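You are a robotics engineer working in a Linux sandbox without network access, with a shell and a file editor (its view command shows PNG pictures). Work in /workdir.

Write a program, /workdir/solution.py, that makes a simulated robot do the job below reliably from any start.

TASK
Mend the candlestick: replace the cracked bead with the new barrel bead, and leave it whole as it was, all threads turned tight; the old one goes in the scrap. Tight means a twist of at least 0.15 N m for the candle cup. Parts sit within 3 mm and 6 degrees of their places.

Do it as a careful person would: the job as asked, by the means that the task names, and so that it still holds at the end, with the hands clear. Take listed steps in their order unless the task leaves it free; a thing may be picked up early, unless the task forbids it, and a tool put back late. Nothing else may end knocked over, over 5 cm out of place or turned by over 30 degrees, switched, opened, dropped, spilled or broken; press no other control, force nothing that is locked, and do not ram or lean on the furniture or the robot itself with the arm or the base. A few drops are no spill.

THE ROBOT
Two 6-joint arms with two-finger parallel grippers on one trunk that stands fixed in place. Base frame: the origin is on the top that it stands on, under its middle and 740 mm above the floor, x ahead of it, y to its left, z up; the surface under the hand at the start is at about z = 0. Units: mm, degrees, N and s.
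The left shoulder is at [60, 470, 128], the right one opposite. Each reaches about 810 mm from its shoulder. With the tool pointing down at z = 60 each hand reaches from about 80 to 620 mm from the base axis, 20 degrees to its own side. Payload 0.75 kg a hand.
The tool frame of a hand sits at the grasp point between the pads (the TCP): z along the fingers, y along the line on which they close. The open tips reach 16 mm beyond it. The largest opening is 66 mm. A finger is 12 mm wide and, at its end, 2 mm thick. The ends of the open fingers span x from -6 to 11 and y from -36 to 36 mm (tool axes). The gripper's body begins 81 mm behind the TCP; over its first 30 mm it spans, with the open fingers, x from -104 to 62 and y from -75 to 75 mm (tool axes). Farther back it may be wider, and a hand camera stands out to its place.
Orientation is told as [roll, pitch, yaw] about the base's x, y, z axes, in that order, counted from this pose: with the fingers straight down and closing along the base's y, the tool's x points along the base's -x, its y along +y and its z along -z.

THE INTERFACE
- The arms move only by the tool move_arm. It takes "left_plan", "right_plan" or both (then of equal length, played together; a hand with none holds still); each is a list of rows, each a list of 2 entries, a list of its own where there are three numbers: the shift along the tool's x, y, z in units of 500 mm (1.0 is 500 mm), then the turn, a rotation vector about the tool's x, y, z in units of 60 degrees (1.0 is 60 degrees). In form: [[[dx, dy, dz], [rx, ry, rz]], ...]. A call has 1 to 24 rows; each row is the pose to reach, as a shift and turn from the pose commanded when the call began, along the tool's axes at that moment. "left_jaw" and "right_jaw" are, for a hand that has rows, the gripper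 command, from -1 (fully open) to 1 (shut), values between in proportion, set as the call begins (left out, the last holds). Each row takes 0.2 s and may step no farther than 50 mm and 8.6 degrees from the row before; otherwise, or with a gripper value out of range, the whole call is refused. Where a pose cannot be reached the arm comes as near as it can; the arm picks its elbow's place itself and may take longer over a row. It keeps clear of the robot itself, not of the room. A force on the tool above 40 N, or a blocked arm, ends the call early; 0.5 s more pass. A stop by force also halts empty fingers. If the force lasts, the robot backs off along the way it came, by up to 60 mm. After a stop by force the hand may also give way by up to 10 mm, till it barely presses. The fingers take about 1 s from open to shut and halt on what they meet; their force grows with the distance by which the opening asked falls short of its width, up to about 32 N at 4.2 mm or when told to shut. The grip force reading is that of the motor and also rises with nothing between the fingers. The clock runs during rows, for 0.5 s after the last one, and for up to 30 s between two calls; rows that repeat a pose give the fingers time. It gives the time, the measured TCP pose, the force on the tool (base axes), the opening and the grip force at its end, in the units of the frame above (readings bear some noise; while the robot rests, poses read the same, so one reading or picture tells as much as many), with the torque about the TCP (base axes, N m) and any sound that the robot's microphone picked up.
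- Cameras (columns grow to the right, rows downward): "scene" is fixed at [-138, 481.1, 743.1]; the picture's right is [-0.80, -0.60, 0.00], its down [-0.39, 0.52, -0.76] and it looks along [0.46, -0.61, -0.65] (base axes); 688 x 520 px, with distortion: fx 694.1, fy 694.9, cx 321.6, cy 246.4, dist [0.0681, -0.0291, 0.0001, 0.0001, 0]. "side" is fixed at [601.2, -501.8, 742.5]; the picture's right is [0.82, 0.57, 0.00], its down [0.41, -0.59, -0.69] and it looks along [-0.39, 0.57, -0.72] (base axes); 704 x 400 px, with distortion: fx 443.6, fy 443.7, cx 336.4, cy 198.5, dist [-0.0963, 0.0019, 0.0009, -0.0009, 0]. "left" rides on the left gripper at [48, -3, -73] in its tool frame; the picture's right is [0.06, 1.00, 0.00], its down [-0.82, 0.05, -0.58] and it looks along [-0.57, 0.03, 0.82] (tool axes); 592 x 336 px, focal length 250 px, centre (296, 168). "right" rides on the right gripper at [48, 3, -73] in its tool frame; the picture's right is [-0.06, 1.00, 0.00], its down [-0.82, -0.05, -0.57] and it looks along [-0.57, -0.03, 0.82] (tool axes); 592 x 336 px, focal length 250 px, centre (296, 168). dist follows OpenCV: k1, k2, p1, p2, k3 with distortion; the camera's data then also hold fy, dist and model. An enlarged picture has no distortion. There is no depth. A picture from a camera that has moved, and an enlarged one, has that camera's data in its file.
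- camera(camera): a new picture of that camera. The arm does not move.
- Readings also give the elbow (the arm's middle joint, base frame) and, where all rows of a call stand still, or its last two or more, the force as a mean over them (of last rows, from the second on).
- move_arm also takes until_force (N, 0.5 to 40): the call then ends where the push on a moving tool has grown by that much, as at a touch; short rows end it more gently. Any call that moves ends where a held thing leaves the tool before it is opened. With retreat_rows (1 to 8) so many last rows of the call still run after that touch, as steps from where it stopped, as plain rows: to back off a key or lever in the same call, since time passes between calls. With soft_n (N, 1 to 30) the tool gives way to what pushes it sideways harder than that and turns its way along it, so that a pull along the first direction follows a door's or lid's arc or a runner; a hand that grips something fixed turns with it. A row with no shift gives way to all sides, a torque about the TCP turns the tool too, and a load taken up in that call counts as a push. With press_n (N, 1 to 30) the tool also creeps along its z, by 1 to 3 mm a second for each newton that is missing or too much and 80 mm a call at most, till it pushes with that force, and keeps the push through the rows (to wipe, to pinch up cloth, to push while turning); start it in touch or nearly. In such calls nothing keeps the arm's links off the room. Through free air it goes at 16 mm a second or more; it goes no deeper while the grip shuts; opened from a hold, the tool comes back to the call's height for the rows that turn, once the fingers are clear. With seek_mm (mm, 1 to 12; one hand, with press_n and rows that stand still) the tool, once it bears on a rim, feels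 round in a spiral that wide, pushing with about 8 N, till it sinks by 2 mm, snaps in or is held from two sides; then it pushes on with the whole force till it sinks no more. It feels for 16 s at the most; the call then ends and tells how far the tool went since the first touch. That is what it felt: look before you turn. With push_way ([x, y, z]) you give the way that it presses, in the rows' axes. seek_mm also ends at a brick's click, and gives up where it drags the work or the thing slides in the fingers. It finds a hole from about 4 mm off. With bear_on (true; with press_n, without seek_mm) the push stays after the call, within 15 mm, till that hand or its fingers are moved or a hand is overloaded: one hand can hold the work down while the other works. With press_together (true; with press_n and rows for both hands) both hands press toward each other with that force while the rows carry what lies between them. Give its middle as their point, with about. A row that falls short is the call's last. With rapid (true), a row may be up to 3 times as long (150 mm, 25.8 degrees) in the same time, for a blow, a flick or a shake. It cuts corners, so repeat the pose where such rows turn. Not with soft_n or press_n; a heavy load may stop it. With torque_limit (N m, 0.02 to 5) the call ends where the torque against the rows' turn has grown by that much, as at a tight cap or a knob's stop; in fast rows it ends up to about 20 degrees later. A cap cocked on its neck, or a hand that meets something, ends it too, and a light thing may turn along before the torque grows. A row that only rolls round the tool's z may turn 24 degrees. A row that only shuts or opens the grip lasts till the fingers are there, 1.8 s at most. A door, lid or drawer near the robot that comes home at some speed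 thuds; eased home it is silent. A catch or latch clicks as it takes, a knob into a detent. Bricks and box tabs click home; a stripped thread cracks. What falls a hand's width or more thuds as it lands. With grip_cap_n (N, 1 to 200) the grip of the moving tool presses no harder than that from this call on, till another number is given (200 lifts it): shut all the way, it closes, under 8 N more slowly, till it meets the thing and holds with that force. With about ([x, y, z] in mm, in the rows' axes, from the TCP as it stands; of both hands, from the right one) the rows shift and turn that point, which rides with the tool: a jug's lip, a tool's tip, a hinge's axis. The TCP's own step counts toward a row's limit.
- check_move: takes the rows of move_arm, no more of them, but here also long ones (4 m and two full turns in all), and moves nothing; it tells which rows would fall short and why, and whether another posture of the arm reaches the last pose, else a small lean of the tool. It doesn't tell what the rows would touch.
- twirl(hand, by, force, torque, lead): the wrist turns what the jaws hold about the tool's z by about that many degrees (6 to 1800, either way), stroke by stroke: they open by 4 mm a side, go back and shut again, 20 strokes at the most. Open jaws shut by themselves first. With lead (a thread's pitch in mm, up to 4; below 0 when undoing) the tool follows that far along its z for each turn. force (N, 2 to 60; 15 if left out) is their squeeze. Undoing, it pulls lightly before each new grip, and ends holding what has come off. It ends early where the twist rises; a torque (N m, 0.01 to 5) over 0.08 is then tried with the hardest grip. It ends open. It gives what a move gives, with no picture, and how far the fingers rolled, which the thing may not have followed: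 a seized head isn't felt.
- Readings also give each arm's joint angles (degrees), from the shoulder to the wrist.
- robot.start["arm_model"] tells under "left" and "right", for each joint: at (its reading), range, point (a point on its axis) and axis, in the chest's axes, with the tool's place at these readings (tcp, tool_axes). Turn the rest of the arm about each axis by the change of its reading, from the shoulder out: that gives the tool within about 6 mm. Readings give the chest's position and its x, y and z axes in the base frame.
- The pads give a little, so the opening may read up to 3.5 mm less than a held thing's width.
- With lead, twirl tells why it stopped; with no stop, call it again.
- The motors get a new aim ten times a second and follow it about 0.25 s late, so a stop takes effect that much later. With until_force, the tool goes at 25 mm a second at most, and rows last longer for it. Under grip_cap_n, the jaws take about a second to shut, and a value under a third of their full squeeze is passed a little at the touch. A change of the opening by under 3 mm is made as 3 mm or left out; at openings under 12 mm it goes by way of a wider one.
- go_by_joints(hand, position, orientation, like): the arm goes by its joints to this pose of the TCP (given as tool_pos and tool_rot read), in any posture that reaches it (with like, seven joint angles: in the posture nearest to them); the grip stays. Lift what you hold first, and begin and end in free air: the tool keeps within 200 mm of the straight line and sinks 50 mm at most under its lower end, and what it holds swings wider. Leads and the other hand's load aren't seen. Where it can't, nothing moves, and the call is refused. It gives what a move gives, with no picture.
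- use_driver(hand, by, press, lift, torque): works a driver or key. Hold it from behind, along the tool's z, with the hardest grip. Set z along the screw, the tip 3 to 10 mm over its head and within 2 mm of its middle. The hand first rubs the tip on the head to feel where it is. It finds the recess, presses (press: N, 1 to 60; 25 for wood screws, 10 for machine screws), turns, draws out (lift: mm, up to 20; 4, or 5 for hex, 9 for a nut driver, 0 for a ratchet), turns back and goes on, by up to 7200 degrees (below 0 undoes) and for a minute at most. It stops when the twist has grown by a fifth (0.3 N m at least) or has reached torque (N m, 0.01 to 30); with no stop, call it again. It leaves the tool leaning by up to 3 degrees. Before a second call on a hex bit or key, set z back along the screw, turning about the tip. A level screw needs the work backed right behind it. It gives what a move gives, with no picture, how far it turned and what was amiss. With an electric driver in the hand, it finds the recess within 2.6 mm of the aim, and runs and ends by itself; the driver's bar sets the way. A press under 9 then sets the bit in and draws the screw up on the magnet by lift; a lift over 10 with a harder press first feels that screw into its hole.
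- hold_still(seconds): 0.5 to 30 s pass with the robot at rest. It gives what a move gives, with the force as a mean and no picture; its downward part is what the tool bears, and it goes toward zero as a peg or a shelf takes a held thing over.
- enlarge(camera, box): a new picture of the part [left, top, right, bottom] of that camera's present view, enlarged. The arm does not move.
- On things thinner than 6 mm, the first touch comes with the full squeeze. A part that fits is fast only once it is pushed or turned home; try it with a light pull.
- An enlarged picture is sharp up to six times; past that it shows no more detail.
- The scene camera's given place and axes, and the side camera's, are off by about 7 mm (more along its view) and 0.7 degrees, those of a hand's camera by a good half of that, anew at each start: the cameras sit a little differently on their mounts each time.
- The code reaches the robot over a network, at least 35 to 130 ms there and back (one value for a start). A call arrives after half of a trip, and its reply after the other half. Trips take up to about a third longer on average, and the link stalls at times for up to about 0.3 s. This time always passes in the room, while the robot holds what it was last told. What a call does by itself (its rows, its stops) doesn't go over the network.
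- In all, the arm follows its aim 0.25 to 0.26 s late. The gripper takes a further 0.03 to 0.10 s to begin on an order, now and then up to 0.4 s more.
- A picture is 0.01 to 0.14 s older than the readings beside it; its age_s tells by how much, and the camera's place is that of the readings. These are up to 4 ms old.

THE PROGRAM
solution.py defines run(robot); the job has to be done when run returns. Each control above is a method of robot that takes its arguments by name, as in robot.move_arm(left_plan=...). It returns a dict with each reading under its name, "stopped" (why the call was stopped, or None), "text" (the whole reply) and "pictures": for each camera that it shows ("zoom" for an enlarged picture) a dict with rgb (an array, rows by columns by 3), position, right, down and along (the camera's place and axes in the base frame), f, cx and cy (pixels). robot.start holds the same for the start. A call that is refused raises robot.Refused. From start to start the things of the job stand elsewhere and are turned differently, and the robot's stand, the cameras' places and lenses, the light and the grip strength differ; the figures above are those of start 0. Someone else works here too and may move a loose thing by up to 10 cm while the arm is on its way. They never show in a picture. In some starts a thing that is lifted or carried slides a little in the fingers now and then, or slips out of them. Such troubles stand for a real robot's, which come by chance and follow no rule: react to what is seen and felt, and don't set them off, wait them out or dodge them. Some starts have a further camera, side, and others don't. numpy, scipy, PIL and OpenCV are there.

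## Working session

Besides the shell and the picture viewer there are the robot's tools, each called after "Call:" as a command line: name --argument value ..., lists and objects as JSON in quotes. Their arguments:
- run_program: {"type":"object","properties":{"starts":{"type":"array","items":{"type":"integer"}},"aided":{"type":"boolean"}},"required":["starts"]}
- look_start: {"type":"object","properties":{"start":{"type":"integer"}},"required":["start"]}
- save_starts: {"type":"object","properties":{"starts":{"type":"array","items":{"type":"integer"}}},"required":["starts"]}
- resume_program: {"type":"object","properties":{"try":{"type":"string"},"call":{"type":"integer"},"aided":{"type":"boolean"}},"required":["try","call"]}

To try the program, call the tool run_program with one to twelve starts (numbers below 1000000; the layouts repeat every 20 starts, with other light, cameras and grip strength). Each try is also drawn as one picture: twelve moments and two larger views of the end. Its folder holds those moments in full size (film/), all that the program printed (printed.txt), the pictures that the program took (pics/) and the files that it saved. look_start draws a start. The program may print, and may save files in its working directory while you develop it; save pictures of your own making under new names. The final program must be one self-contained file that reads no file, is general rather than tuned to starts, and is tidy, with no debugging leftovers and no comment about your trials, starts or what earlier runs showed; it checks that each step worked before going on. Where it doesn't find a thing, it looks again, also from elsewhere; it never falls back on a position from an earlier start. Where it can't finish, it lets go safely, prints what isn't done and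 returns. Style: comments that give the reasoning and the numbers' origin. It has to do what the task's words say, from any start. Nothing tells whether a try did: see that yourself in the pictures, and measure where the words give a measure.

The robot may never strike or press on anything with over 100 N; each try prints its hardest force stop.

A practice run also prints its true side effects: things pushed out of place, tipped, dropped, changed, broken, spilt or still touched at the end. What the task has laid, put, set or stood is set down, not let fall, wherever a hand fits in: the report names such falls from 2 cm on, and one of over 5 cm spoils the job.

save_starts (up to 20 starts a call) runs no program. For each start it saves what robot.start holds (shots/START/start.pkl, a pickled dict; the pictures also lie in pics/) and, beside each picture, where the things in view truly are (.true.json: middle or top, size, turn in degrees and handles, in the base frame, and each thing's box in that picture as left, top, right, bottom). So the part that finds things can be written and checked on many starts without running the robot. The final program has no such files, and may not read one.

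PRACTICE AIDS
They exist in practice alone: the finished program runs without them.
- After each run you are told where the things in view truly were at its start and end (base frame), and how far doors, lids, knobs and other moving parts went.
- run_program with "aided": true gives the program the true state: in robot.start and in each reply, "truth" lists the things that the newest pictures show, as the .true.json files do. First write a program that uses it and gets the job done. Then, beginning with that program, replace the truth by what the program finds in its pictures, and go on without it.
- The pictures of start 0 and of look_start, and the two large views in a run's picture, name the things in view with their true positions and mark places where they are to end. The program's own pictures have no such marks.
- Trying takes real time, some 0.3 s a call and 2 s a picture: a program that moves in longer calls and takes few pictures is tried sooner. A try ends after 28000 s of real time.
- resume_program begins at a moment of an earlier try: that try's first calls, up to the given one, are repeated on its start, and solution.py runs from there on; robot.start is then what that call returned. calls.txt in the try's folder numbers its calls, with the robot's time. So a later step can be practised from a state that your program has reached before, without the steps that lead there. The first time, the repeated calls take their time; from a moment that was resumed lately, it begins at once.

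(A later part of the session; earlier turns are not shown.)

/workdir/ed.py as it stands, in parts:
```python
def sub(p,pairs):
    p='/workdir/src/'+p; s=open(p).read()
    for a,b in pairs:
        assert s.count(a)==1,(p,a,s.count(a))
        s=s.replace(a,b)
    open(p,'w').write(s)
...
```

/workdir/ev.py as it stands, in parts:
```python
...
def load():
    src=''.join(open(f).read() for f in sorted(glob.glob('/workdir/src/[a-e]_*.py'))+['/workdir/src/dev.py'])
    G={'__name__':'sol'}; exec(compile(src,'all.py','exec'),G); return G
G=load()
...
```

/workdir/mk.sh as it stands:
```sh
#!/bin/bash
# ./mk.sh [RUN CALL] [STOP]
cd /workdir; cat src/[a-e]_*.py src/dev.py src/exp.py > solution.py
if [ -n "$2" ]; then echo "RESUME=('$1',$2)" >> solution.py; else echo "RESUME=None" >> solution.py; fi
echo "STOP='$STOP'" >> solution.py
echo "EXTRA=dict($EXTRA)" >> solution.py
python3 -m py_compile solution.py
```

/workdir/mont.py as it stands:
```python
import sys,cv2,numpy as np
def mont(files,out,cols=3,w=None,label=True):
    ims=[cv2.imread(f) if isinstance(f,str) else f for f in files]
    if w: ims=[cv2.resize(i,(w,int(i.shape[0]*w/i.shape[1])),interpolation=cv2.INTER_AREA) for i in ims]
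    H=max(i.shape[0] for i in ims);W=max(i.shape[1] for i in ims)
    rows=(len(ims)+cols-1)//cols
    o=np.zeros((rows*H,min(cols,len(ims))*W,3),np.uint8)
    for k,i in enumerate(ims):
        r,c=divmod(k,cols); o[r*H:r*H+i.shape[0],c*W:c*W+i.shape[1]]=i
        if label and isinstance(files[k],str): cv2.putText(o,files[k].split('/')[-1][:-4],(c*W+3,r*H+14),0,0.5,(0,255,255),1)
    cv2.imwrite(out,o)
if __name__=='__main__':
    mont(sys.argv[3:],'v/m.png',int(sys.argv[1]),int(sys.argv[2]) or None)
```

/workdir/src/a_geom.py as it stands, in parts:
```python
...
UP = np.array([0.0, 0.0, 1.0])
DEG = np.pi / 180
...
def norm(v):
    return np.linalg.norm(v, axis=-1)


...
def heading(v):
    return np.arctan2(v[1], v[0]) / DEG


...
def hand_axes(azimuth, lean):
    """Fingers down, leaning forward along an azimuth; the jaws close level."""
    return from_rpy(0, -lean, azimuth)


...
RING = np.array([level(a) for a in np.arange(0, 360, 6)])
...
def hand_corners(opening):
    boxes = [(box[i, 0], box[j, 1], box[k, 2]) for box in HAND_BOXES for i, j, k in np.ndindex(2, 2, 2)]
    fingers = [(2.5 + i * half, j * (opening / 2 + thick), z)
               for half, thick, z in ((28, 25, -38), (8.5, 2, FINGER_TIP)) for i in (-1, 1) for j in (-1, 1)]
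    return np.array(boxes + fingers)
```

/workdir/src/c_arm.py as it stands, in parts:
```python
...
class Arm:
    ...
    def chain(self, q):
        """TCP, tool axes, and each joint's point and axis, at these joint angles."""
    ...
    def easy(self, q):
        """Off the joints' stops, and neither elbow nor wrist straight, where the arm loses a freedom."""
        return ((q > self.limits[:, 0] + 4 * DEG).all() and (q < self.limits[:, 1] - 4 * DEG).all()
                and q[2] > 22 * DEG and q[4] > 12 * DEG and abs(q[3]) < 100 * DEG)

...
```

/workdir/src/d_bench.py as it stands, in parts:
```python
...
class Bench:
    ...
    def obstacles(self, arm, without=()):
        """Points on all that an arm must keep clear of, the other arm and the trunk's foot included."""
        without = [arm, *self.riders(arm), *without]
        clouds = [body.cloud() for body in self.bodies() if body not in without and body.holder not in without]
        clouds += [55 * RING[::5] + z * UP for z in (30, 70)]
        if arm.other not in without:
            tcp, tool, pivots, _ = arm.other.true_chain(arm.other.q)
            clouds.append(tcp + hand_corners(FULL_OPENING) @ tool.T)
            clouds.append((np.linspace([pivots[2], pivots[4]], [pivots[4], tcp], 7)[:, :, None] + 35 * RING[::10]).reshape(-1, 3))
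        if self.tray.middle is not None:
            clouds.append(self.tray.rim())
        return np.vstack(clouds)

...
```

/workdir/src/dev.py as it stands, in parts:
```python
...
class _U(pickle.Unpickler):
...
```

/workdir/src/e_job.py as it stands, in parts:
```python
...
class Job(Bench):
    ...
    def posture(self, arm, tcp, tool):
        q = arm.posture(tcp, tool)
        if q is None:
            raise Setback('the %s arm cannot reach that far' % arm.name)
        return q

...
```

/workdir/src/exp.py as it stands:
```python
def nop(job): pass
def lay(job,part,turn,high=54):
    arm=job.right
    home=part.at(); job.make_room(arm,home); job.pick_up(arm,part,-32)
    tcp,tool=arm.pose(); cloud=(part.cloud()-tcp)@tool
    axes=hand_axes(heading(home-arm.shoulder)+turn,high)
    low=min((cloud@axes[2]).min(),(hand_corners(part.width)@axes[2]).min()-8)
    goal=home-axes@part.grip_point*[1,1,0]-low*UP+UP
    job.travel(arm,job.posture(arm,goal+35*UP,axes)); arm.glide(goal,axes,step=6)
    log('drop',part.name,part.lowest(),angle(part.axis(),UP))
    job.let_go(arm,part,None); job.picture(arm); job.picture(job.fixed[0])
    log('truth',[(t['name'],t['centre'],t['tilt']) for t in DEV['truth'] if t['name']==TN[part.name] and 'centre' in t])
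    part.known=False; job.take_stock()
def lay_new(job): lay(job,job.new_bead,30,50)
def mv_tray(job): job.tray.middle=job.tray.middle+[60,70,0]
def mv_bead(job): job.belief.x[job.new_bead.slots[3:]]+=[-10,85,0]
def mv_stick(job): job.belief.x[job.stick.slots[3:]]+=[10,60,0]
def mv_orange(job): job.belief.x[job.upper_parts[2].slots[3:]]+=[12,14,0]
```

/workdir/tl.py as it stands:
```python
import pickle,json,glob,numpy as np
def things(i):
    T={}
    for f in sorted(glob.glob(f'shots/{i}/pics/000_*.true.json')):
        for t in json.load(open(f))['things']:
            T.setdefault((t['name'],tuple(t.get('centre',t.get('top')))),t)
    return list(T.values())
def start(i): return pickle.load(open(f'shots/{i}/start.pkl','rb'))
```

```bash
cd /workdir && cat src/b_vision.py src/b_wplan.py; grep -n "out of reach" runs/032_start36/log.txt | cut -c150-900; tail -n 45 runs/032_start36/log.txt | head -n 24 | cut -c1-200
```

```text
# ---------------------------------------------------------------- seeing

# Each colour's hue and half its width (degrees), and the saturations from which it begins to count
# and counts in full. Glaze pales where it mirrors a lamp; brass must stand out from the cream table.
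COLOURS = {'blue': (226, 22, 0.12, 0.42), 'green': (148, 32, 0.15, 0.4), 'orange': (23, 20, 0.2, 0.52),
           'purple': (282, 36, 0.12, 0.36), 'brass': (42, 18, 0.3, 0.46), 'red': (358, 14, 0.34, 0.5)}


def likeness(rgb, colour):
    """From 0 to 1: how well each pixel matches a colour."""
    hue, sat, val = cv2.split(cv2.cvtColor(np.ascontiguousarray(rgb, np.float32) / 255, cv2.COLOR_RGB2HSV))
    middle, width, pale, full = COLOURS[colour]
    return (ramp(np.abs((hue - middle + 180) % 360 - 180), width + 6, width - 2)
            * ramp(sat, pale, full) * ramp(val * sat, 0.04, 0.09))


class FixedCamera:
    """A camera in the room; its given pose is off by about 7 mm and 0.7 degrees."""

    def __init__(self, belief, name):
        self.belief, self.name = belief, name
        self.slots = belief.add([0.7 * DEG] * 3 + [9] * 3)

    def camera_pose(self, view):
        x = self.belief.x[self.slots]
        return view.given_place + x[3:], rotation(x[:3]) @ view.given_axes

    def camera_twists(self, view):
        return self.belief.spread(self.slots, np.hstack([turns_about(view.place), shifts_along()]))


class View:
    """A picture without distortion, seen from where its camera is believed to be."""

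    def __init__(self, picture, camera):
        self.camera, self.rgb = camera, np.asarray(picture['rgb'], np.float32)
        self.given_place = np.array(picture['position'], float)
        self.given_axes = squared_up([picture['right'], picture['down'], picture['along']])
        self.f, self.centre = picture['f'], np.array([picture['cx'], picture['cy']], float)
        self.size = np.array(self.rgb.shape[1::-1])
        if picture.get('dist') is not None:
            ideal = np.array([[self.f, 0, self.centre[0]], [0, self.f, self.centre[1]], [0, 0, 1]])
            lens = ideal.copy()
            lens[1, 1] = picture.get('fy', self.f)
            self.rgb = cv2.undistort(self.rgb, lens, np.array(picture['dist'], float), None, ideal)

    def refresh(self):
        self.place, self.axes = self.camera.camera_pose(self)
        return self

    def depth(self, points):
        return (points - self.place) @ self.axes[:, 2]

    def pixel(self, points):
        d = (points - self.place) @ self.axes
        return self.centre + self.f * d[..., :2] / np.maximum(d[..., 2:], 1.0)

    def ray(self, pixels):
        uv = (np.asarray(pixels, float) - self.centre) / self.f
        return unit(np.concatenate([uv, np.ones_like(uv[..., :1])], -1) @ self.axes.T)

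    def on_level(self, pixels, z):
        ray = self.ray(pixels)
        return self.place + ray * (z - self.place[2]) / np.minimum(ray[..., 2:], -1e-3)

    def shows(self, points, margin=3):
        uv = self.pixel(points)
        return ((uv > margin) & (uv < self.size - margin)).all(-1) & (self.depth(points) > 10)

    def sample(self, pixels, image=None):
        uv = (pixels - 0.5).astype(np.float32)
        return cv2.remap(self.rgb if image is None else image, uv[..., 0], uv[..., 1],
                         cv2.INTER_LINEAR, borderMode=cv2.BORDER_REPLICATE)

    def across(self, points, normals, steps):
        """Colours along each point's normal, smoothed along the outline."""
        line = self.pixel(points)[:, None] + normals[:, None] * steps[:, None]
        tangent = (normals[:, ::-1] * [-1, 1])[:, None]
        return sum(self.sample(line + k * tangent) for k in (-1.5, 0, 1.5)) / 3

    def pull(self, points, normals):
        """Rows that tell how far (mm) a twist of these points moves them along their normals."""
        lean = -((self.pixel(points) - self.centre) * normals).sum(1) / self.f
        direction = np.c_[normals, lean] @ self.axes.T
        return np.c_[np.cross(points, direction), direction]


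SIGHT_LINE = np.r_[np.arange(-20, 30, 2.0), np.arange(30, 220, 5.0)]


def outlines(view, bodies, arms, spacing=5):
    """Yields (body, piece, points, outward normals in the picture) of the outlines in sight."""
    poses = [body.pose() for body in bodies]
    for body, (base, axes) in zip(bodies, poses):
        for piece in body.pieces:
            cloud = base + piece.points @ axes.T
            if view.depth(cloud).min() < 10 or not view.shows(cloud[::7]).any():
                continue
            uv = view.pixel(cloud)
            hull = cv2.convexHull(uv.astype(np.float32), returnPoints=False)[:, 0]
            hull = np.r_[hull, hull[0]]
            sides = np.diff(uv[hull], axis=0)
            run = np.r_[0, np.cumsum(norm(sides) + 1e-9)]
            along = np.arange(0, run[-1], spacing)
            points = np.stack([np.interp(along, run, cloud[hull, k]) for k in range(3)], 1)
            normals = unit(sides)[np.searchsorted(run, along, 'right') - 1][:, ::-1] * [1, -1]
            normals *= np.sign(((view.pixel(points) - uv.mean(0)) * normals).sum(1))[:, None]
            seen = view.shows(points)
            points, normals = points[seen], normals[seen]
            # A line of sight just outside the outline must not meet a piece in
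            # front of it, nor one of the same colour behind it.
            line = ((points + 0.4 * normals @ view.axes[:, :2].T)[:, None]
                    + unit(view.place - points)[:, None] * SIGHT_LINE[:, None])
            seen = np.ones(len(points), bool)
            for other, (other_base, other_axes) in zip(bodies, poses):
                if norm(other_base - base) > 330:
                    continue
                local = (line - other_base) @ other_axes
                for cover in other.pieces:
                    if cover is not piece:
                        hit = cover.contains(local)
                        seen &= ~(hit if cover.colour == piece.colour else hit[:, SIGHT_LINE > -2]).any(1)
            for arm in arms:
                tcp, tool = arm.pose()
                if norm(tcp - base) < 330:
                    solid = hand_distance((line[:, SIGHT_LINE > 0] - tcp) @ tool, arm.opening + 1,
                                          HAND_BOXES[:0 if arm is view.camera else 3])
                    seen &= solid.min(1) > 0
            if seen.sum() > 2:
                yield body, piece, points[seen], normals[seen]


def find_edges(view, points, normals, colour, reach):
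    """Searches along each normal, within a reach in mm, for where a colour ends.

    Gives the distance (px), whether it was found, and whether the robot's own dull black hides the place.
    """
    px = view.f / view.depth(points).mean()
    # Glaze mirrors its surroundings at the very rim, so the colour is judged over 1.5 mm on either side.
    side, reach = int(np.clip(1.5 * px, 3, 10)), int(max(3, reach * px))
    steps = np.arange(-reach - side, reach + side + 1.0)
    rgb = view.across(points, normals, steps)
    contrast = np.pad(norm(rgb[:, 2:] - rgb[:, :-2]), ((0, 0), (1, 1)))
    inside = likeness(rgb, colour) if colour in COLOURS else -np.log(rgb.mean(2) + 8) * 1.5
    total = np.pad(np.cumsum(inside, 1), ((0, 0), (1, 0)))
    i = np.arange(side, len(steps) - side)
    drop = (total[:, i] - total[:, i - side] - total[:, i + side + 1] + total[:, i + 1]) / side
    if colour == 'steel':
        drop = np.ones_like(drop)
    best = (np.clip(drop, 0, 1) * np.sqrt(contrast[:, i]) * (1 - 0.4 * (steps[i] / reach) ** 2)).argmax(1)
    rows, near = np.arange(len(best)), np.arange(-2, 3)
    weight = contrast[rows[:, None], i[best][:, None] + near] ** 2
    offset = steps[i[best]] + weight @ near / (weight.sum(1) + 1e-6)
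    found = (drop[rows, best] > 0.35) & (contrast[rows, i[best]] > 6)
    if colour == 'dark':
        return offset, found, np.zeros_like(found)
    within = rgb[:, :len(steps) // 2 + 1]
    black = ((within.max(2) < 85) & (np.ptp(within, axis=2) < 4 + 0.14 * within.max(2))).mean(1) > 0.6
    return offset, found & ~black, black


def adjust(belief, measure, reaches):
    """Fits the belief to edges, searched over ever shorter reaches (mm).

    measure(reach) gives, for each edge, how it depends on the state, its
    offset and its noise. The covariance after the fit and the surprise (the
    squared step in sigmas) are returned; the caller takes the fit or drops it.
    """
    for reach in reaches:
        rows, offsets, noise = measure(reach)
        moved = belief.x - belief.before
        step = np.zeros(len(belief.x))
        for scale in np.geomspace(reach, reach / 4, 5):
            weight = (1 + ((offsets - rows @ step) / np.maximum(scale, noise)) ** 2) ** -2 / noise ** 2
            information = belief.information + rows.T @ (rows * weight[:, None])
            step = np.linalg.solve(information, rows.T @ (weight * offsets) - belief.information @ moved)
        belief.x = belief.x + step
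    moved = belief.x - belief.before
    return np.linalg.inv(information), moved @ belief.information @ moved


def best_shift(view, body, bodies, reach):
    """The shift in the picture (px) at which a body's colours match best."""
    scale = min(1.0, view.depth(body.at(body.height / 2)) / view.f * 1.2)
    small = cv2.resize(view.rgb, None, fx=scale, fy=scale, interpolation=cv2.INTER_AREA)
    owner = np.zeros(small.shape[:2], np.int32)
    layers = []
    for other in bodies:
        base, axes = other.pose()
        for piece in other.pieces:
            if piece.colour != 'steel':
                far = abs((view.place - base) @ axes[:, 2] - piece.z.mean()) + norm(view.place - base)
                code = list(COLOURS).index(piece.colour) + 1 if body in (other, other.holder) else -1
                layers.append((far, code, view.pixel(base + piece.points @ axes.T)))
    for _, code, uv in sorted(layers, key=lambda layer: -layer[0]):
        cv2.fillConvexPoly(owner, cv2.convexHull(np.round(uv * scale - 0.5).astype(np.int32)), code)
    pad = int(reach * scale) + 1
    score = np.zeros((2 * pad + 1, 2 * pad + 1), np.float32)
    for code, colour in enumerate(COLOURS, 1):
        mask = (owner == code).astype(np.float32)
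        if mask.sum() > 4:
            around = cv2.dilate(mask, np.ones((7, 7))) * (owner == 0)
            image = cv2.copyMakeBorder(likeness(small, colour), pad, pad, pad, pad, cv2.BORDER_CONSTANT)
            score += cv2.matchTemplate(image, (mask - 0.7 * around).astype(np.float32), cv2.TM_CCORR) / np.sqrt(mask.sum())
    steps = np.arange(-pad, pad + 1) / pad
    score *= 1 - 0.08 * np.add.outer(steps ** 2, steps ** 2)
    if score.max() <= 0:
        return np.zeros(2)
    return (np.array(np.unravel_index(score.argmax(), score.shape))[::-1] - pad) / scale


def fit(belief, views, wanted, bodies, arms, least=0.35, surprise_limit=60):
    """Fits the belief to pictures, and keeps the result only if the wanted bodies' outlines were truly met.

    Returns the least share of an outline that was met, or 0.
    """
    belief.before, belief.information = belief.x.copy(), np.linalg.inv(belief.cov)
    cov, doubt = belief.cov, 1.5
    for view in views:
        for body in wanted:
            middle = body.at(body.height / 2)[None].repeat(2, 0)
            if not view.refresh().shows(middle, -60).all():
                continue
            rows = view.pull(middle, np.eye(2)) @ (body.twists() - view.camera.camera_twists(view))
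            spread = rows @ cov @ rows.T
            sigma, px = np.sqrt(np.linalg.eigvalsh(spread)[1]), view.f / max(view.depth(middle[0]), 30)
            doubt = max(doubt, min(2 * sigma, 8))
            if sigma > 2 and body.holder not in wanted:
                shift = best_shift(view, body, bodies, min(3.5 * sigma + 2, 60) * px) / px
                gain = cov @ rows.T @ np.linalg.inv(spread + np.eye(2))
                belief.x, cov = belief.x + gain @ shift, cov - gain @ rows @ cov
    met = {}

    def measure(reach):
        found = [(np.zeros((0, len(belief.x))), np.zeros(0), np.zeros(0))]
        met.update({body: np.zeros(2) for body in wanted})
        twists = {body: body.twists() for body in bodies}
        for view in views:
            camera = view.refresh().camera.camera_twists(view)
            for body, piece, points, normals in outlines(view, bodies, arms):
                owners = [owner for owner in (body, body.holder) if owner in met]
                # The rod's edge is any edge, so it counts only once the fit is close.
                if not owners or (piece.colour == 'steel' and reach > 1.6):
                    continue
                px = view.f / view.depth(points)
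                offset, good, hidden = find_edges(view, points, normals, piece.colour, reach)
                # Edges of one piece err together, so a long outline counts as about ten.
                noise = np.maximum(0.15, 0.4 / px) * np.sqrt(max(1, good.sum() / 10))
                rows = view.pull(points, normals) @ (twists[body] - camera)
                found.append((rows[good], (offset / px)[good], noise[good]))
                for owner in owners * (piece.colour != 'steel'):
                    met[owner] += (good & (abs(offset + 0.2 * px) < np.maximum(0.8 * px, 1.0))).sum(), (~hidden).sum()
        return [np.concatenate(column) for column in zip(*found)]

    cov, surprise = adjust(belief, measure, np.r_[np.geomspace(doubt + 1.5, 1.5, 3 + int(doubt / 2)), 1.2, 1.2])
    share = min(hits / max(count, 20) for hits, count in met.values())
    good = share > least and surprise < surprise_limit
    note('fit', views, wanted, bodies, arms, good, met, surprise)
    if good:
        belief.cov = (cov + cov.T) / 2
    else:
        belief.x = belief.before
    return share if good else 0


# The outline of a fingertip as the hand's camera sees it, in tool axes with y
# counted from the pad's face: outer edge, tip and far edge.
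FINGER = np.array([(12.6, 7.4, 3), (10, 1.6, 16), (10, 0.25, 16), (0.2, 0.15, 16), (-1.4, 0.75, -1)])


def finger_outline(view, opening):
    """Points (tool axes) on both fingertips' outlines and their outward normals in the picture."""
    tcp, tool = view.camera.pose()
    points, normals = [], []
    for side in (-1, 1):
        corners = (FINGER + [0, opening / 2, 0]) * [1, side, 1]
        uv = view.pixel(tcp + corners @ tool.T)
        for k, count in ((0, 12), (2, 12), (3, 12)):
            t = np.linspace(0.12, 0.88, count)[:, None]
            normal = unit(uv[k + 1] - uv[k])[::-1] * [1, -1]
            points.append(corners[k] * (1 - t) + corners[k + 1] * t)
            normals.append(np.tile(normal * np.sign((uv[k] + uv[k + 1] - uv[0] - uv[-1]) @ normal), (count, 1)))
    return np.vstack(points), np.vstack(normals)


def fit_fingers(belief, view):
    """Finds how a hand's camera sits on its mount from where it sees the open fingertips."""
    arm = view.camera
    belief.before, belief.information = belief.x.copy(), np.linalg.inv(belief.cov)
    tcp, tool = arm.pose()
    local, normals = finger_outline(view.refresh(), arm.opening)
    steps = np.arange(-16, 16.1, 1.0)
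    tries = np.stack(np.meshgrid(steps, steps, steps), -1).reshape(-1, 3)[::2]
    uv = view.pixel(tcp + (local[::2] - tries[:, None]) @ tool.T)
    light = np.log(cv2.GaussianBlur(view.rgb.mean(2), (0, 0), 2) + 8)
    rise = view.sample(uv + 4 * normals[::2], light) - view.sample(uv - 4 * normals[::2], light)
    belief.x[arm.mount[3:]] += tries[np.sqrt(np.clip(rise, 0, 1.5)).sum(1).argmax()]
    met = []

    def measure(reach):
        local, normals = finger_outline(view.refresh(), arm.opening)
        tcp, tool = arm.pose()
        points = tcp + local @ tool.T
        px = view.f / view.depth(points)
        offset, good, _ = find_edges(view, points, normals, 'dark', reach)
        met.append((good & (abs(offset) < 0.3 * px)).mean())
        rows = view.pull(points, normals) @ (arm.twists() - arm.camera_twists(view))
        return rows[good], (offset / px)[good], np.full(good.sum(), 0.5)

    cov, surprise = adjust(belief, measure, (2, 1.5, 1, 1))
    good = met[-1] > 0.55
    note('fingers', view, good, met[-1], surprise)
    if good:
        belief.cov = (cov + cov.T) / 2
    else:
        belief.x = belief.before
    return good


def unexplained(view, colour, known):
    """Where a picture has a colour, leaving out what known bodies show of it with a border of 3 mm."""
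    mask = (likeness(view.refresh().rgb, colour) > 0.7).astype(np.uint8)
    for body in known:
        base, axes = body.pose()
        for cloud in [base + piece.points @ axes.T for piece in body.pieces if piece.colour == colour]:
            if view.depth(cloud).min() > 10:
                hull = cv2.convexHull(view.pixel(cloud).astype(np.int32))
                cv2.fillConvexPoly(mask, hull, 0)
                cv2.polylines(mask, [hull], True, 0, int(6 * view.f / view.depth(cloud).mean()) + 1)
    return cv2.morphologyEx(mask, cv2.MORPH_CLOSE, np.ones((3, 3)))


def in_sight(view, body, known):
    """Whether half or more of a body's colour is seen within 20 mm of where it is expected."""
    middle = body.at(body.height / 2)
    px = view.refresh().f / max(view.depth(middle), 30)
    rows, columns = np.nonzero(unexplained(view, body.pieces[0].colour, known))
    near = norm(np.c_[columns, rows] - view.pixel(middle)) < (body.radius + 20) * px
    return near.sum() > 0.5 * cv2.contourArea(cv2.convexHull(view.pixel(body.cloud()).astype(np.float32)))


def bore_marks(views, bead, axes):
    """From 0 to 1 for each of some axes: how plainly the pictures show a dark bore in the end that faces them."""
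    middle, across = bead.at(bead.height / 2), unit(np.cross(axes, [0.6, 0.01, 0.8]))
    ring = across[:, None] * RING[::6, :1] + np.cross(axes, across)[:, None] * RING[::6, 1:2]
    marks = []
    for view in views:
        facing = axes @ unit(view.refresh().place - middle)
        end = middle + np.sign(facing)[:, None] * axes * (bead.height / 2 - 1)      # behind the chamfer
        bore, face = (view.sample(view.pixel(end[:, None] + radius * ring)).max(2) + 4 for radius in (2.0, 6.5))
        marks.append(ramp(bore.mean(1) / np.percentile(face, 25, 1), 0.9, 0.4) * (abs(facing) > 0.3))
    return np.mean(marks, 0)


def blobs(view, colour, z, radius, known=()):
    """Places on a level where a patch of a colour, of about this radius, would lie; likeliest first."""
    mask = unexplained(view, colour, known)
    found = []
    for contour in cv2.findContours(mask, cv2.RETR_EXTERNAL, cv2.CHAIN_APPROX_SIMPLE)[0]:
        moments = cv2.moments(cv2.convexHull(contour))
        if moments['m00'] > 12:
            place = view.on_level(np.array([moments['m10'], moments['m01']]) / moments['m00'] + 0.5, z)
            size = moments['m00'] / (np.pi * (radius * view.f / max(view.depth(place), 1)) ** 2)
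            if 0.2 < size < 2.5:
                found.append((abs(np.log(size)), place))
    return [place for _, place in sorted(found, key=lambda item: item[0])]


# A plan of the table top in front of the robot, in cells of 4 mm.
CELL = 4.0
PLAN = np.stack(np.meshgrid(np.arange(0, 640, CELL), np.arange(-600, 600, CELL), [0.0], indexing='ij'), -1)[:, :, 0]


def plan_view(view, z):
    """A picture laid out on the plan, as three maps from 0 to 1: bare table, dark board and red."""
    points = PLAN + z * UP
    seen = view.refresh().shows(points)
    rgb = view.sample(view.pixel(points)) + 4
    # Light and colour cast vary, so all is told against the table, which is pale and fills most of the plan.
    light = rgb.mean(2)
    middle = seen & (abs(PLAN[..., 0] - 280) < 180)
    if middle.sum() < 400:
        return np.zeros((3,) + seen.shape)
    ratio = rgb / np.median(rgb[middle & (light >= np.median(light[middle]))], 0)
    shade = ratio.mean(2)
    tint = (ratio - shade[..., None]) / shade[..., None]
    bare = ramp(shade, 0.62, 0.72) * ramp(norm(tint), 0.14, 0.08)
    dark = ramp(shade, 0.85, 0.75) * ramp(shade, 0.22, 0.3) * ramp(norm(tint), 0.45, 0.35)
    red = np.maximum(likeness(rgb, 'red'), likeness(rgb, 'blue') > 0.9)       # the tray may hold a bead
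    return np.array([bare, dark, red]) * seen


class Rectangle:
    """A flat thing on the table: the board or the tray."""

    def __init__(self, name, size, top, shade):
        self.name, self.size, self.top, self.shade = name, np.array(size, float), top, shade
        self.middle, self.axes, self.known = None, None, False

    def find(self, views):
        """Matches its shape, with bare table around it, to some pictures. Tells whether it was found."""
        maps = np.max([plan_view(view, self.top * 0.6) for view in views], 0)
        inside, bare = maps[self.shade] * (1 - maps[0]), maps[0]
        reach = int(norm(self.size) / 2 / CELL) + 7
        grid = np.moveaxis(np.mgrid[-reach:reach + 1, -reach:reach + 1], 0, -1) * CELL
        best = 0.62
        for yaw in np.arange(0, 180, 5.0):
            axes = rotation([0, 0, yaw * DEG])
            beyond = (abs(grid @ axes[:2, :2]) - self.size / 2).max(-1)
            body, around = beyond < 0, (beyond > 0) & (beyond < 20)
            score = (cv2.filter2D(inside, -1, body / body.sum() - around / around.sum(), borderType=cv2.BORDER_CONSTANT)
                     + cv2.filter2D(bare, -1, around / around.sum(), borderType=cv2.BORDER_CONSTANT) / 4) / 1.25
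            if score.max() > best:
                best, self.middle, self.axes = score.max(), PLAN.reshape(-1, 3)[score.argmax()], axes
        note('rectangle', self.size, self.middle, best)
        self.known = best > 0.62
        return self.known

    def lies_round(self, place, views):
        """Whether the tray's red is seen round a place on its floor, where no finger or bead hides it."""
        ring = (place + np.arange(20, 33, 4)[:, None, None] * RING).reshape(-1, 3)
        self.known = False
        for view in views:
            rgb = view.refresh().sample(view.pixel(ring)[None])
            red = (likeness(rgb, 'red') > 0.5) & view.shows(ring)
            other = (rgb.max(2) > 100) & (likeness(rgb, 'blue') < 0.2) & view.shows(ring) & ~red
            note('tray', red.sum(), other.sum())
            self.known |= red.sum() > 3 * other.sum() + 30
        return self.known

    def beyond(self, points):
        """How far points lie outside it, in plan; negative inside."""
        return (abs((points - self.middle) @ self.axes[:, :2]) - self.size / 2).max(-1)

    def rim(self):
        t = np.linspace(-0.5, 0.5, 13)
        edges = [np.c_[t, np.full(13, end)][:, ::way] for end in (-0.5, 0.5) for way in (1, -1)]
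        return self.middle + (np.vstack(edges) * self.size) @ self.axes[:, :2].T + self.top * UP
 of reach, approached as far as the arm can: row 2 (row 2: the arm would meet the robot's body; short by 6.0 mm and 0.0 degrees)"]


[247 394]   fit [77] r ok 80/123 s1  bead [ 226.7 -300.2   36.8] 0.6 e[-3  0  1] t0
[247 394] held new bead [1.6 0.0 0.3] 31.32
[247 394] route right 1 2.70 [30, 36]
[248 399]     mv r [ 227.8 -307.1   76.4] lean 50.4 F [0.7, -0.8, 2.9] Tz -0.09 w 34.30 lag [-0.7  0.0  0.2 -0.7  0.2  0.2] 
[249 400]     mv r [ 226.9 -304.4   67.9] lean 50.0 F [-0.2, -1.2, 2.5] Tz -0.08 w 34.30 lag [-0.4  0.2  0.4 -0.2  0.1 -0.0] 
[250 403]     mv r [ 226.6 -302.7   33.8] lean 49.9 F [1.3, -1.1, 2.0] Tz -0.04 w 34.30 lag [ 0.4 -0.2  0.3  0.6 -0.6  0.0] 
[250 403] drop new bead 7.65 81.24
[251 404]     mv r [ 223.6 -302.2   32.9] lean 49.9 F [-1.4, 1.6, 0.9] Tz 0.01 w 52.10 lag [ 0.4  0.1  0.4 -0.2 -0.2  0.1] 
[252 405]     mv r [ 222.5 -307.8   37.7] lean 49.8 F [2.3, 1.9, -3.1] Tz 0.06 w 52.10 lag [ 12.8  10.4   0.9  17.4  -9.2 -11.4] ["right hand out of reach, approached as far as the arm can: row 2 (row
[253 405]     mv r [ 221.3 -308.3   37.3] lean 49.6 F [-1.2, -0.4, -0.7] Tz 0.05 w 52.10 lag [ 0.2  0.1  0.5 -0.6 -0.3  0.3] 
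[253 405] Traceback (most recent call last):
  File "solution.py", line 2080, in run
    Job=once; _run(robot)
              ~~~~^^^^^^^
  File "solution.py", line 1980, in run
    job.work()
    ~~~~~~~~^^
  File "solution.py", line 1938, in work
    note('step', self, name)
    ~~~~^^^^^^^^^^^^^^^^^^^^
  File "solution.py", line 2022, in note
    if DEV.get('at',{}).get(a[1]): globals()[DEV['at'][a[1]].pop(0)](a[0])
                                   ~~~~~~~~~~~~~~~~~~~~~~~~~~~~~~~~~^^^^^^
  File "solution.py", line 2097, in lay_new
```

```bash
cd /workdir && cat t12.py | head -30; ls runs/032_start36 runs/032_start36/ck; tail -n 4 runs/032_start36/calls.txt | cut -c1-600; grep -l "robot's body\|meet" runs/*/log.txt; sed -n 1,40p tplan.py
```

```text
for f in ('a_geom','b_vision','b_wplan'): exec(open('src/%s.py'%f).read())
from tl import *
import time
np.set_printoptions(precision=2,suppress=True)
last=[0]
def note(k,*a): last[0]=a[-1]
ims=[]
for i in range(20):
    s=start(i); B=Belief(); T=things(i); o='%2d'%i
    V=[View(s['pictures'][n],FixedCamera(B,n)) for n in ('scene','side') if n in s['pictures']]
    for r,n in ((Rectangle((240,200),6,1),'bead board'),(Rectangle((110,90),22,2),'scrap tray')):
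        t=[t for t in T if t['name']==n]
        for vs in (V[:1],V[1:]):
            ok=r.find(vs); o+=' | %d %.2f %s'%(ok,last[0],((r.middle-t[0]['centre'])[:2] if t else r.middle[:2]) if ok else '')
    print(o)
    ims.append(np.hstack([(np.moveaxis(plan_view(v,4),0,-1)*255).astype(np.uint8)[::-1,::-1] for v in V]))
import mont; mont.mont(ims,'v/m.png',3)
runs/032_start36:
calls.txt
ck
dbg
film
film.png
fits
log.txt
pics
printed.txt
solution.py

runs/032_start36/ck:
175.pkl
185.pkl
195.pkl
203.pkl
205.pkl
222.pkl
239.pkl
250 402.7 s move_arm
251 403.7 s move_arm
252 404.6 s move_arm
253 405.4 s go_by_joints
runs/032_start36/log.txt
# offline planner test on synthetic layouts
from ev import *
import time,sys
globals().update({k:v for k,v in G.items() if k!='__name__'})
G['note']=lambda *a:None
def trial(seed):
    rng=np.random.default_rng(seed)
    job,_,d=_U(open('runs/027_start25/ck/%s'%sorted(os.listdir('runs/027_start25/ck'),key=lambda n:int(n[:-4]))[1],'rb')).load()
    st=np.array([rng.choice([305,355]),rng.choice([-140,-90,-40,10]),0.])
    [setattr(p,'reversible',True) for p in job.parts]; job.stick.put(st,1,1); job.board.middle=st+[-5,-215,0]; job.board.axes=rotation([0,0,np.pi/2])
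    while True:
        job.tray.middle=np.array([rng.uniform(185,st[0]+62),st[1]+rng.uniform(130,260),0]); job.tray.axes=rotation([0,0,rng.uniform(0,3.14)])
        if job.tray.beyond(st)>66: break
    while True:
        a=rng.uniform(-np.pi,np.pi); r=rng.uniform(82,130) if rng.random()<.7 else rng.uniform(130,280)
        p=st+r*np.array([np.cos(a),np.sin(a),0])
        if 175<p[0]<st[0]+95 and job.tray.beyond(p)>24 and job.board.beyond(p)>22 and p[1]>st[1]-100: break
    job.new_bead.put(p,1,1); job.bare[:]=1; job.bare[norm(PLAN[...,:2])<90]=0; job.free_to=job.front()
    for arm in job.arms: arm.q=arm.rest.copy()
    out=['%d st%s bead%s tray%s:'%(seed,st[:2].astype(int),(p-st)[:2].astype(int),job.tray.middle[:2].astype(int))]
    t=time.time(); G["JOB"]=job
    try:
        for part,goal in [(q,job.board) for q in [job.cup]+job.upper_parts]+[(job.old_bead,job.tray)]+[(q,job.stick) for q in [job.new_bead]+job.upper_parts[::-1]+[job.cup]]:
            for k in range(3):
                arm,lean,place=job.plan(part,goal)
                out.append('%s%d%s'%(arm.name[0],lean,'' if place is None or goal is job.tray and job.tray.beyond(place)<0 else 'B' if place[2]>0 else 'T'))
                if place is None: part.put(job.stick.at(part.seat),1,1,holder=job.stick); break
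                part.put(place,1,1)
                if goal is job.board or job.tray.beyond(place)<0: break
                out.append('>')
            else: out.append('LOOP')
    except Trouble as e: out.append('FAIL '+str(e))
    return ' '.join(out)+' %.0fs'%(time.time()-t)
if __name__=='__main__':
    from multiprocessing import Pool
    for r in Pool(2).imap(trial,range(int(sys.argv[1]),int(sys.argv[2]))): print(r,flush=True)
```

```bash
cd /workdir && export OMP_NUM_THREADS=1 OPENBLAS_NUM_THREADS=1 && cat ev.py && cat > t13.py <<'E'
from ev import *
globals().update({k:v for k,v in G.items() if k!='__name__'})
G['note']=lambda *a:None
job,_,d=_U(open('runs/032_start36/ck/239.pkl','rb')).load()
a=job.right
print('limits',a.limits/DEG); print('pivots',a.pivots); print(a.hinges)
p=np.array([222.5,-307.8,37.7]); az=heading(np.array([225,-297,0])-a.shoulder)+30
for back in (0,20,42):
    tool=hand_axes(az,50); q=a.posture(p-back*tool[:,2],tool)
    tcp,tl,piv,_=a.chain(q)
    print(q/DEG, piv[[2,3,4]], norm((piv[4]-a.shoulder)), norm((piv[4]-a.shoulder)[:2]))
    c=tcp+hand_corners(66)@tl.T; print(np.sort(norm((c-a.shoulder)[:,:2]))[:3], c[np.argmin(norm((c-a.shoulder)[:,:2]))])
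E
python3 t13.py
```

```text
# offline re-fit of dumped fits: python3 ev.py [-o] [-p name] globs...
import sys,os,glob,collections
os.environ['OFFLINE']='1'
import numpy as np
def load():
    src=''.join(open(f).read() for f in sorted(glob.glob('/workdir/src/[a-e]_*.py'))+['/workdir/src/dev.py'])
    G={'__name__':'sol'}; exec(compile(src,'all.py','exec'),G); return G
G=load()
def get(f):
    s,views,wanted,o,truth=G['_U'](open(f,'rb')).load()
    for v in views: v.rgb=v.rgb.astype(np.float32)
    for b in [s.stick]+s.parts:
        if b is s.stick: shapes=[('foot',0),('rod',0),('green',30),('spacer',62)]
        else: shapes=[({'candle cup':'cup','drip pan':'pan','purple bead':'purple','orange bead':'orange','spacer':'spacer'}.get(b.name,'barrel'),0)]
        b.pieces=[G['Piece'](c,p,h) for sh,h in shapes for c,p in G['SHAPES'][sh]]
    G['DEV']['truth']=truth
    return s,views,wanted,o
def one(f,save=False):
    s,views,wanted,o=get(f); rec={}
    def note(kind,*a):
        if kind=='fit':
            rec['met']={b.name:m.copy() for b,m in a[5].items()}; rec['sur']=a[6]; rec['good']=a[4]
            rec['e']=[G['terr'](b) for b in wanted]
            if save:
                for k,v in enumerate(views):
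                    v.refresh(); im=np.clip(v.rgb[:,:,::-1],0,255).astype(np.uint8).copy()
                    for _,pc,p,n in G['outlines'](v,a[2],a[3]):
                        r=G['find_edges'](v,p,n,pc.colour,1.2); off,good=r[:2]; px=v.f/v.depth(p)
                        for q,g,oo,pp in zip(v.pixel(p),good,off,px): G['cv2'].circle(im,(int(q[0]),int(q[1])),1,(0,255,0) if g and abs(oo)<max(.6*pp,1) else (0,200,255) if g else (255,0,255),-1)
                    G['cv2'].imwrite('/workdir/v/e_%s_%s_%d.png'%(f.split('/')[1][:3]+f.split('/')[1][9:],f[-7:-4],k),im)
    G['note']=note
    s.fit(views,wanted,**o); rec['cams']=''.join(v.camera.name[0] for v in views); rec['f']=f
    rec['hold']={b.name:('hand' if b.holder in s.arms else 'rod' if b.holder is s.stick else 'free') for b in wanted}
    return rec
if __name__=='__main__':
    a=sys.argv[1:]; save='-o' in a; a=[x for x in a if x!='-o']
    files=[f for g in a for f in sorted(glob.glob(g))]
    from multiprocessing import Pool
    recs=[one(f,True) for f in files] if save else Pool(2).map(one,files)
    by=collections.defaultdict(list)
    for r in recs:
        for n,m in r['met'].items(): by[n,r['hold'][n]].append((m[0]/max(m[1],20),r['f'].split('/')[1][:3]+r['f'].split('/')[1][9:].replace('t','_')+':'+r['f'][-7:-4]+r['cams']))
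        if save: print(r['f'],r['good'],{k:tuple(int(x) for x in v) for k,v in r['met'].items()},'s%.0f'%r['sur'],r['e'])
    if not save:
        for k in sorted(by):
            v=sorted(by[k]); print('%-13s%-5s n%3d med %.2f '%(*k,len(v),np.median([x for x,_ in v])),' '.join('%.2f@%s'%x for x in v[:4]))
limits [[-175.0  175.0]
 [-104.0   70.0]
 [   2.0  178.0]
 [-175.0  175.0]
 [-105.0  126.0]
 [-175.0  175.0]]
pivots [[  60.0 -470.0   79.9]
 [  60.0 -470.0  127.9]
 [  91.0 -434.4  430.1]
 [ 218.5 -288.0  478.3]
 [ 282.2 -214.8  502.5]
 [ 280.9 -216.0  397.7]]
[[ 0.0  0.0  1.0]
 [-0.8  0.7  0.0]
 [-0.8  0.7  0.0]
 [ 0.6  0.7  0.2]
 [-0.8  0.7  0.0]
 [-0.0 -0.0 -1.0]]
[   8.8  -14.5  166.8   83.4   43.6 -147.2] [[  42.5 -472.7  433.2]
 [ 134.6 -458.6  256.2]
 [ 180.7 -451.5  167.8]] 128.40079334474098 122.05391115842124
[76.9 77.0 91.9] [ 131.3 -498.8  165.3]
[   1.8  -20.6  166.8   72.6   48.2 -139.9] [[  10.2 -471.6  429.7]
 [ 121.4 -468.1  263.5]
 [ 177.1 -466.4  180.4]] 128.35204853222677 117.12436781165087
[71.0 78.9 80.2] [ 130.8 -464.4  230.6]
[  -6.4  -26.4  166.1   62.8   55.0 -134.3] [[ -19.7 -461.1  423.1]
 [ 108.9 -475.5  270.5]
 [ 173.2 -482.8  194.3]] 131.85539802751038 113.9259586250438
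[65.4 67.9 83.5] [ 112.3 -430.8  103.4]
```

View /workdir/runs/032_start36/film.png

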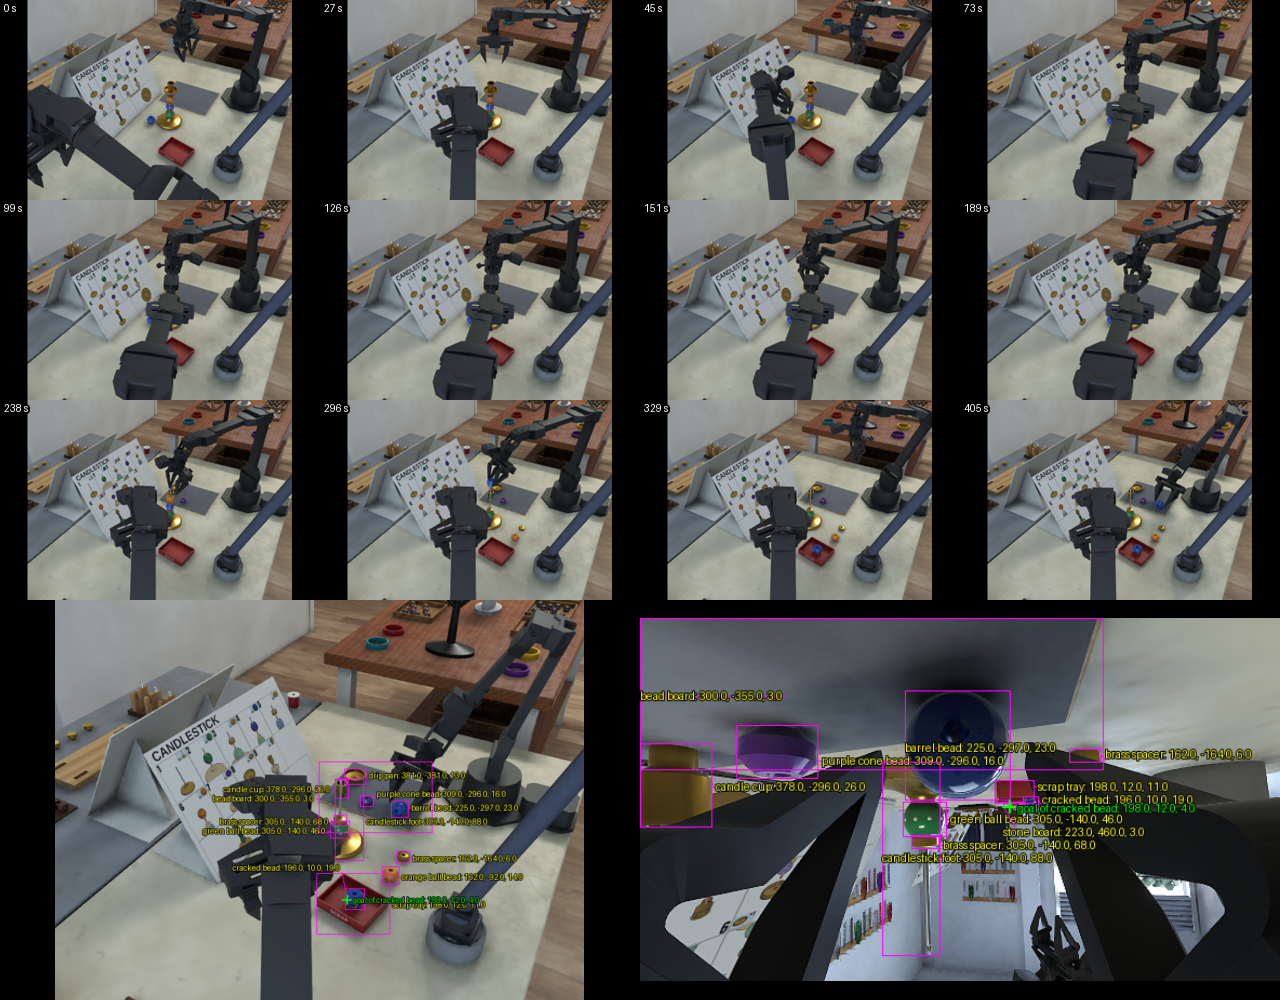

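```bash
cd /workdir && export OMP_NUM_THREADS=1 OPENBLAS_NUM_THREADS=1 && cp -r src src_bak_032 && cat ed.py && python3 - <<'E'
from ed import *
sub('c_arm.py',[('''        """Off the joints' stops, and neither elbow nor wrist straight, where the arm loses a freedom."""''',
'''        """Off the joints' stops, neither elbow nor wrist straight, and not folded onto the arm's own foot."""'''),
("and q[2] > 22 * DEG and q[4] > 12","and 22 * DEG < q[2] < 160 * DEG and q[4] > 12")])
sub('d_bench.py',[('''the other arm and the trunk's foot included''','''the other arm and the robot's three feet included'''),
("clouds += [55 * RING[::5] + z * UP for z in (30, 70)]","clouds += [[*foot[:2], z] + 55 * RING[::5] for foot in ((0, 0), self.left.shoulder, self.right.shoulder) for z in (30, 70)]"),
("[[*foot[:2], z] + 55","[np.r_[foot[:2], z] + 55")])
E
time python3 tplan.py 0 60 | tee /tmp/tp.txt | grep -c "FAIL\|LOOP"; grep "FAIL\|LOOP" /tmp/tp.txt; tail -n 5 /tmp/tp.txt; grep "=====" runs/032_start36/log.txt
```

```text
def sub(p,pairs):
    p='/workdir/src/'+p; s=open(p).read()
    for a,b in pairs:
        assert s.count(a)==1,(p,a,s.count(a))
        s=s.replace(a,b)
    open(p,'w').write(s)
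def cut(p,a,b,new):
    p='/workdir/src/'+p; s=open(p).read(); i=s.index(a); j=s.index(b,i); open(p,'w').write(s[:i]+new+s[j:])
0
55 st[355  10] bead[-99  34] tray[386 168]: r25B r15B r15B r15B r15B r29T > l29 r29 r15 r15 r15 r15 r25 8s
56 st[305 -40] bead[-121  -23] tray[188 217]: r0B r15B r15B r15B r15B r36 r29 r15 r15 r15 r15 r0 1s
57 st[305 -40] bead[ 80 -63] tray[270 199]: r0B r15B r15B r15B r15B r29T > l29 r20T > r29 r15 r15 r15 r15 r0 10s
58 st[355 -90] bead[-54  79] tray[389  71]: r0B r15B r15B r15B r15B r29 r29 r15 r15 r15 r15 r0 1s
59 st[355 -40] bead[-124   21] tray[376 105]: r15B r15B r15B r15B r15B r29 r29 r15 r15 r15 r15 r15 1s
[175 283] ===== put the cracked bead in the scrap
[185 301] ===== take stock
[195 303] ===== put the cracked bead in the scrap
[203 314] ===== put on the new bead
[205 320] ===== take stock
[222 334] ===== put on the new bead
[239 381] ===== put on the new bead
real	1m39.134s
user	3m7.970s
sys	0m0.429s
```

```bash
cd /workdir && sed -i 's/def lay_new(job): lay(job,job.new_bead,30,50)/def lay_new(job): lay(job,job.new_bead,-50,50)/' src/exp.py && EXTRA="at={'put on the new bead':['lay_new'],'put on the spacer':['mv_stick'],'put on the orange bead':['mv_orange']}" ./mk.sh 032_start36 239; tail -n 4 solution.py
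```

```text
def mv_orange(job): job.belief.x[job.upper_parts[2].slots[3:]]+=[12,14,0]
RESUME=('032_start36',239)
STOP=''
EXTRA=dict(at={'put on the new bead':['lay_new'],'put on the spacer':['mv_stick'],'put on the orange bead':['mv_orange']})
```

Call:
resume_program --try "032_start36" --call 239 --aided true

```text
start 36: the program ran to its end; ended at 982 s after 431 calls; force stops 0; side effects: none; picture: runs/033_start36/film.png
truly, at the start (base frame, mm): green ball bead middle [305.0, -140.0, 46.0], turned -90.0 degrees; brass spacer middle [305.0, -140.0, 68.0], turned -90.0 degrees; barrel bead middle [374.0, -94.0, 15.0], turned 59.0 degrees; brass spacer middle [305.0, -140.0, 110.0], turned -90.0 degrees; orange ball bead middle [305.0, -140.0, 129.0], turned -90.0 degrees; purple cone bead middle [305.0, -140.0, 153.0], turned -90.0 degrees; drip pan middle [305.0, -140.0, 170.0], turned -90.0 degrees; candle cup middle [305.0, -140.0, 188.0], turned -90.0 degrees; cracked bead middle [305.0, -140.0, 89.0], turned -90.0 degrees; scrap top [198.0, 12.0, 4.0], turned 171.0 degrees; candlestick foot middle [305.0, -140.0, 88.0], turned -90.0 degrees; round stone middle [253.0, 460.0, 14.0], turned -90.0 degrees; square stone middle [253.0, 402.0, 13.0], turned -101.0 degrees; jewel box lid middle [375.0, 460.0, 23.0], turned -90.0 degrees; bead board middle [300.0, -355.0, 3.0], turned -90.0 degrees; square stone middle [193.0, 460.0, 13.0], turned -73.0 degrees
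truly, at the end (base frame, mm): green ball bead middle [305.0, -140.0, 46.0], turned -90.0 degrees; brass spacer middle [305.0, -140.0, 68.0], turned -90.0 degrees; barrel bead middle [306.0, -139.0, 89.0], turned -155.0 degrees; brass spacer middle [306.0, -139.0, 110.0], turned -93.0 degrees; orange ball bead middle [306.0, -139.0, 129.0], turned -91.0 degrees; purple cone bead middle [306.0, -139.0, 153.0], turned -95.0 degrees; drip pan middle [306.0, -139.0, 170.0], turned -115.0 degrees; candle cup middle [305.0, -140.0, 188.0], turned -133.0 degrees; cracked bead middle [196.0, 10.0, 19.0], turned -69.0 degrees; scrap top [198.0, 12.0, 4.0], turned 171.0 degrees; oval stone middle [193.0, 402.0, 14.0], turned -112.0 degrees; bead board middle [301.0, -354.0, 3.0], turned -90.0 degrees; square stone middle [193.0, 460.0, 13.0], turned -73.0 degrees; stone board middle [223.0, 460.0, 3.0], turned -90.0 degrees; candlestick foot middle [305.0, -140.0, 88.0], turned -90.0 degrees; jewel box lid middle [375.0, 460.0, 23.0], turned -90.0 degrees
Setback in "put on the new bead": the new bead would not go on the rod
Setback in "put on the spacer": the spacer and the rod are not both seen
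Setback in "put on the drip pan": the right arm was stopped: stopped in row 8 (right hand): the held thing left the tool; the commanded pose is now the measured one
The candlestick is mended.
done 982.1 77
```

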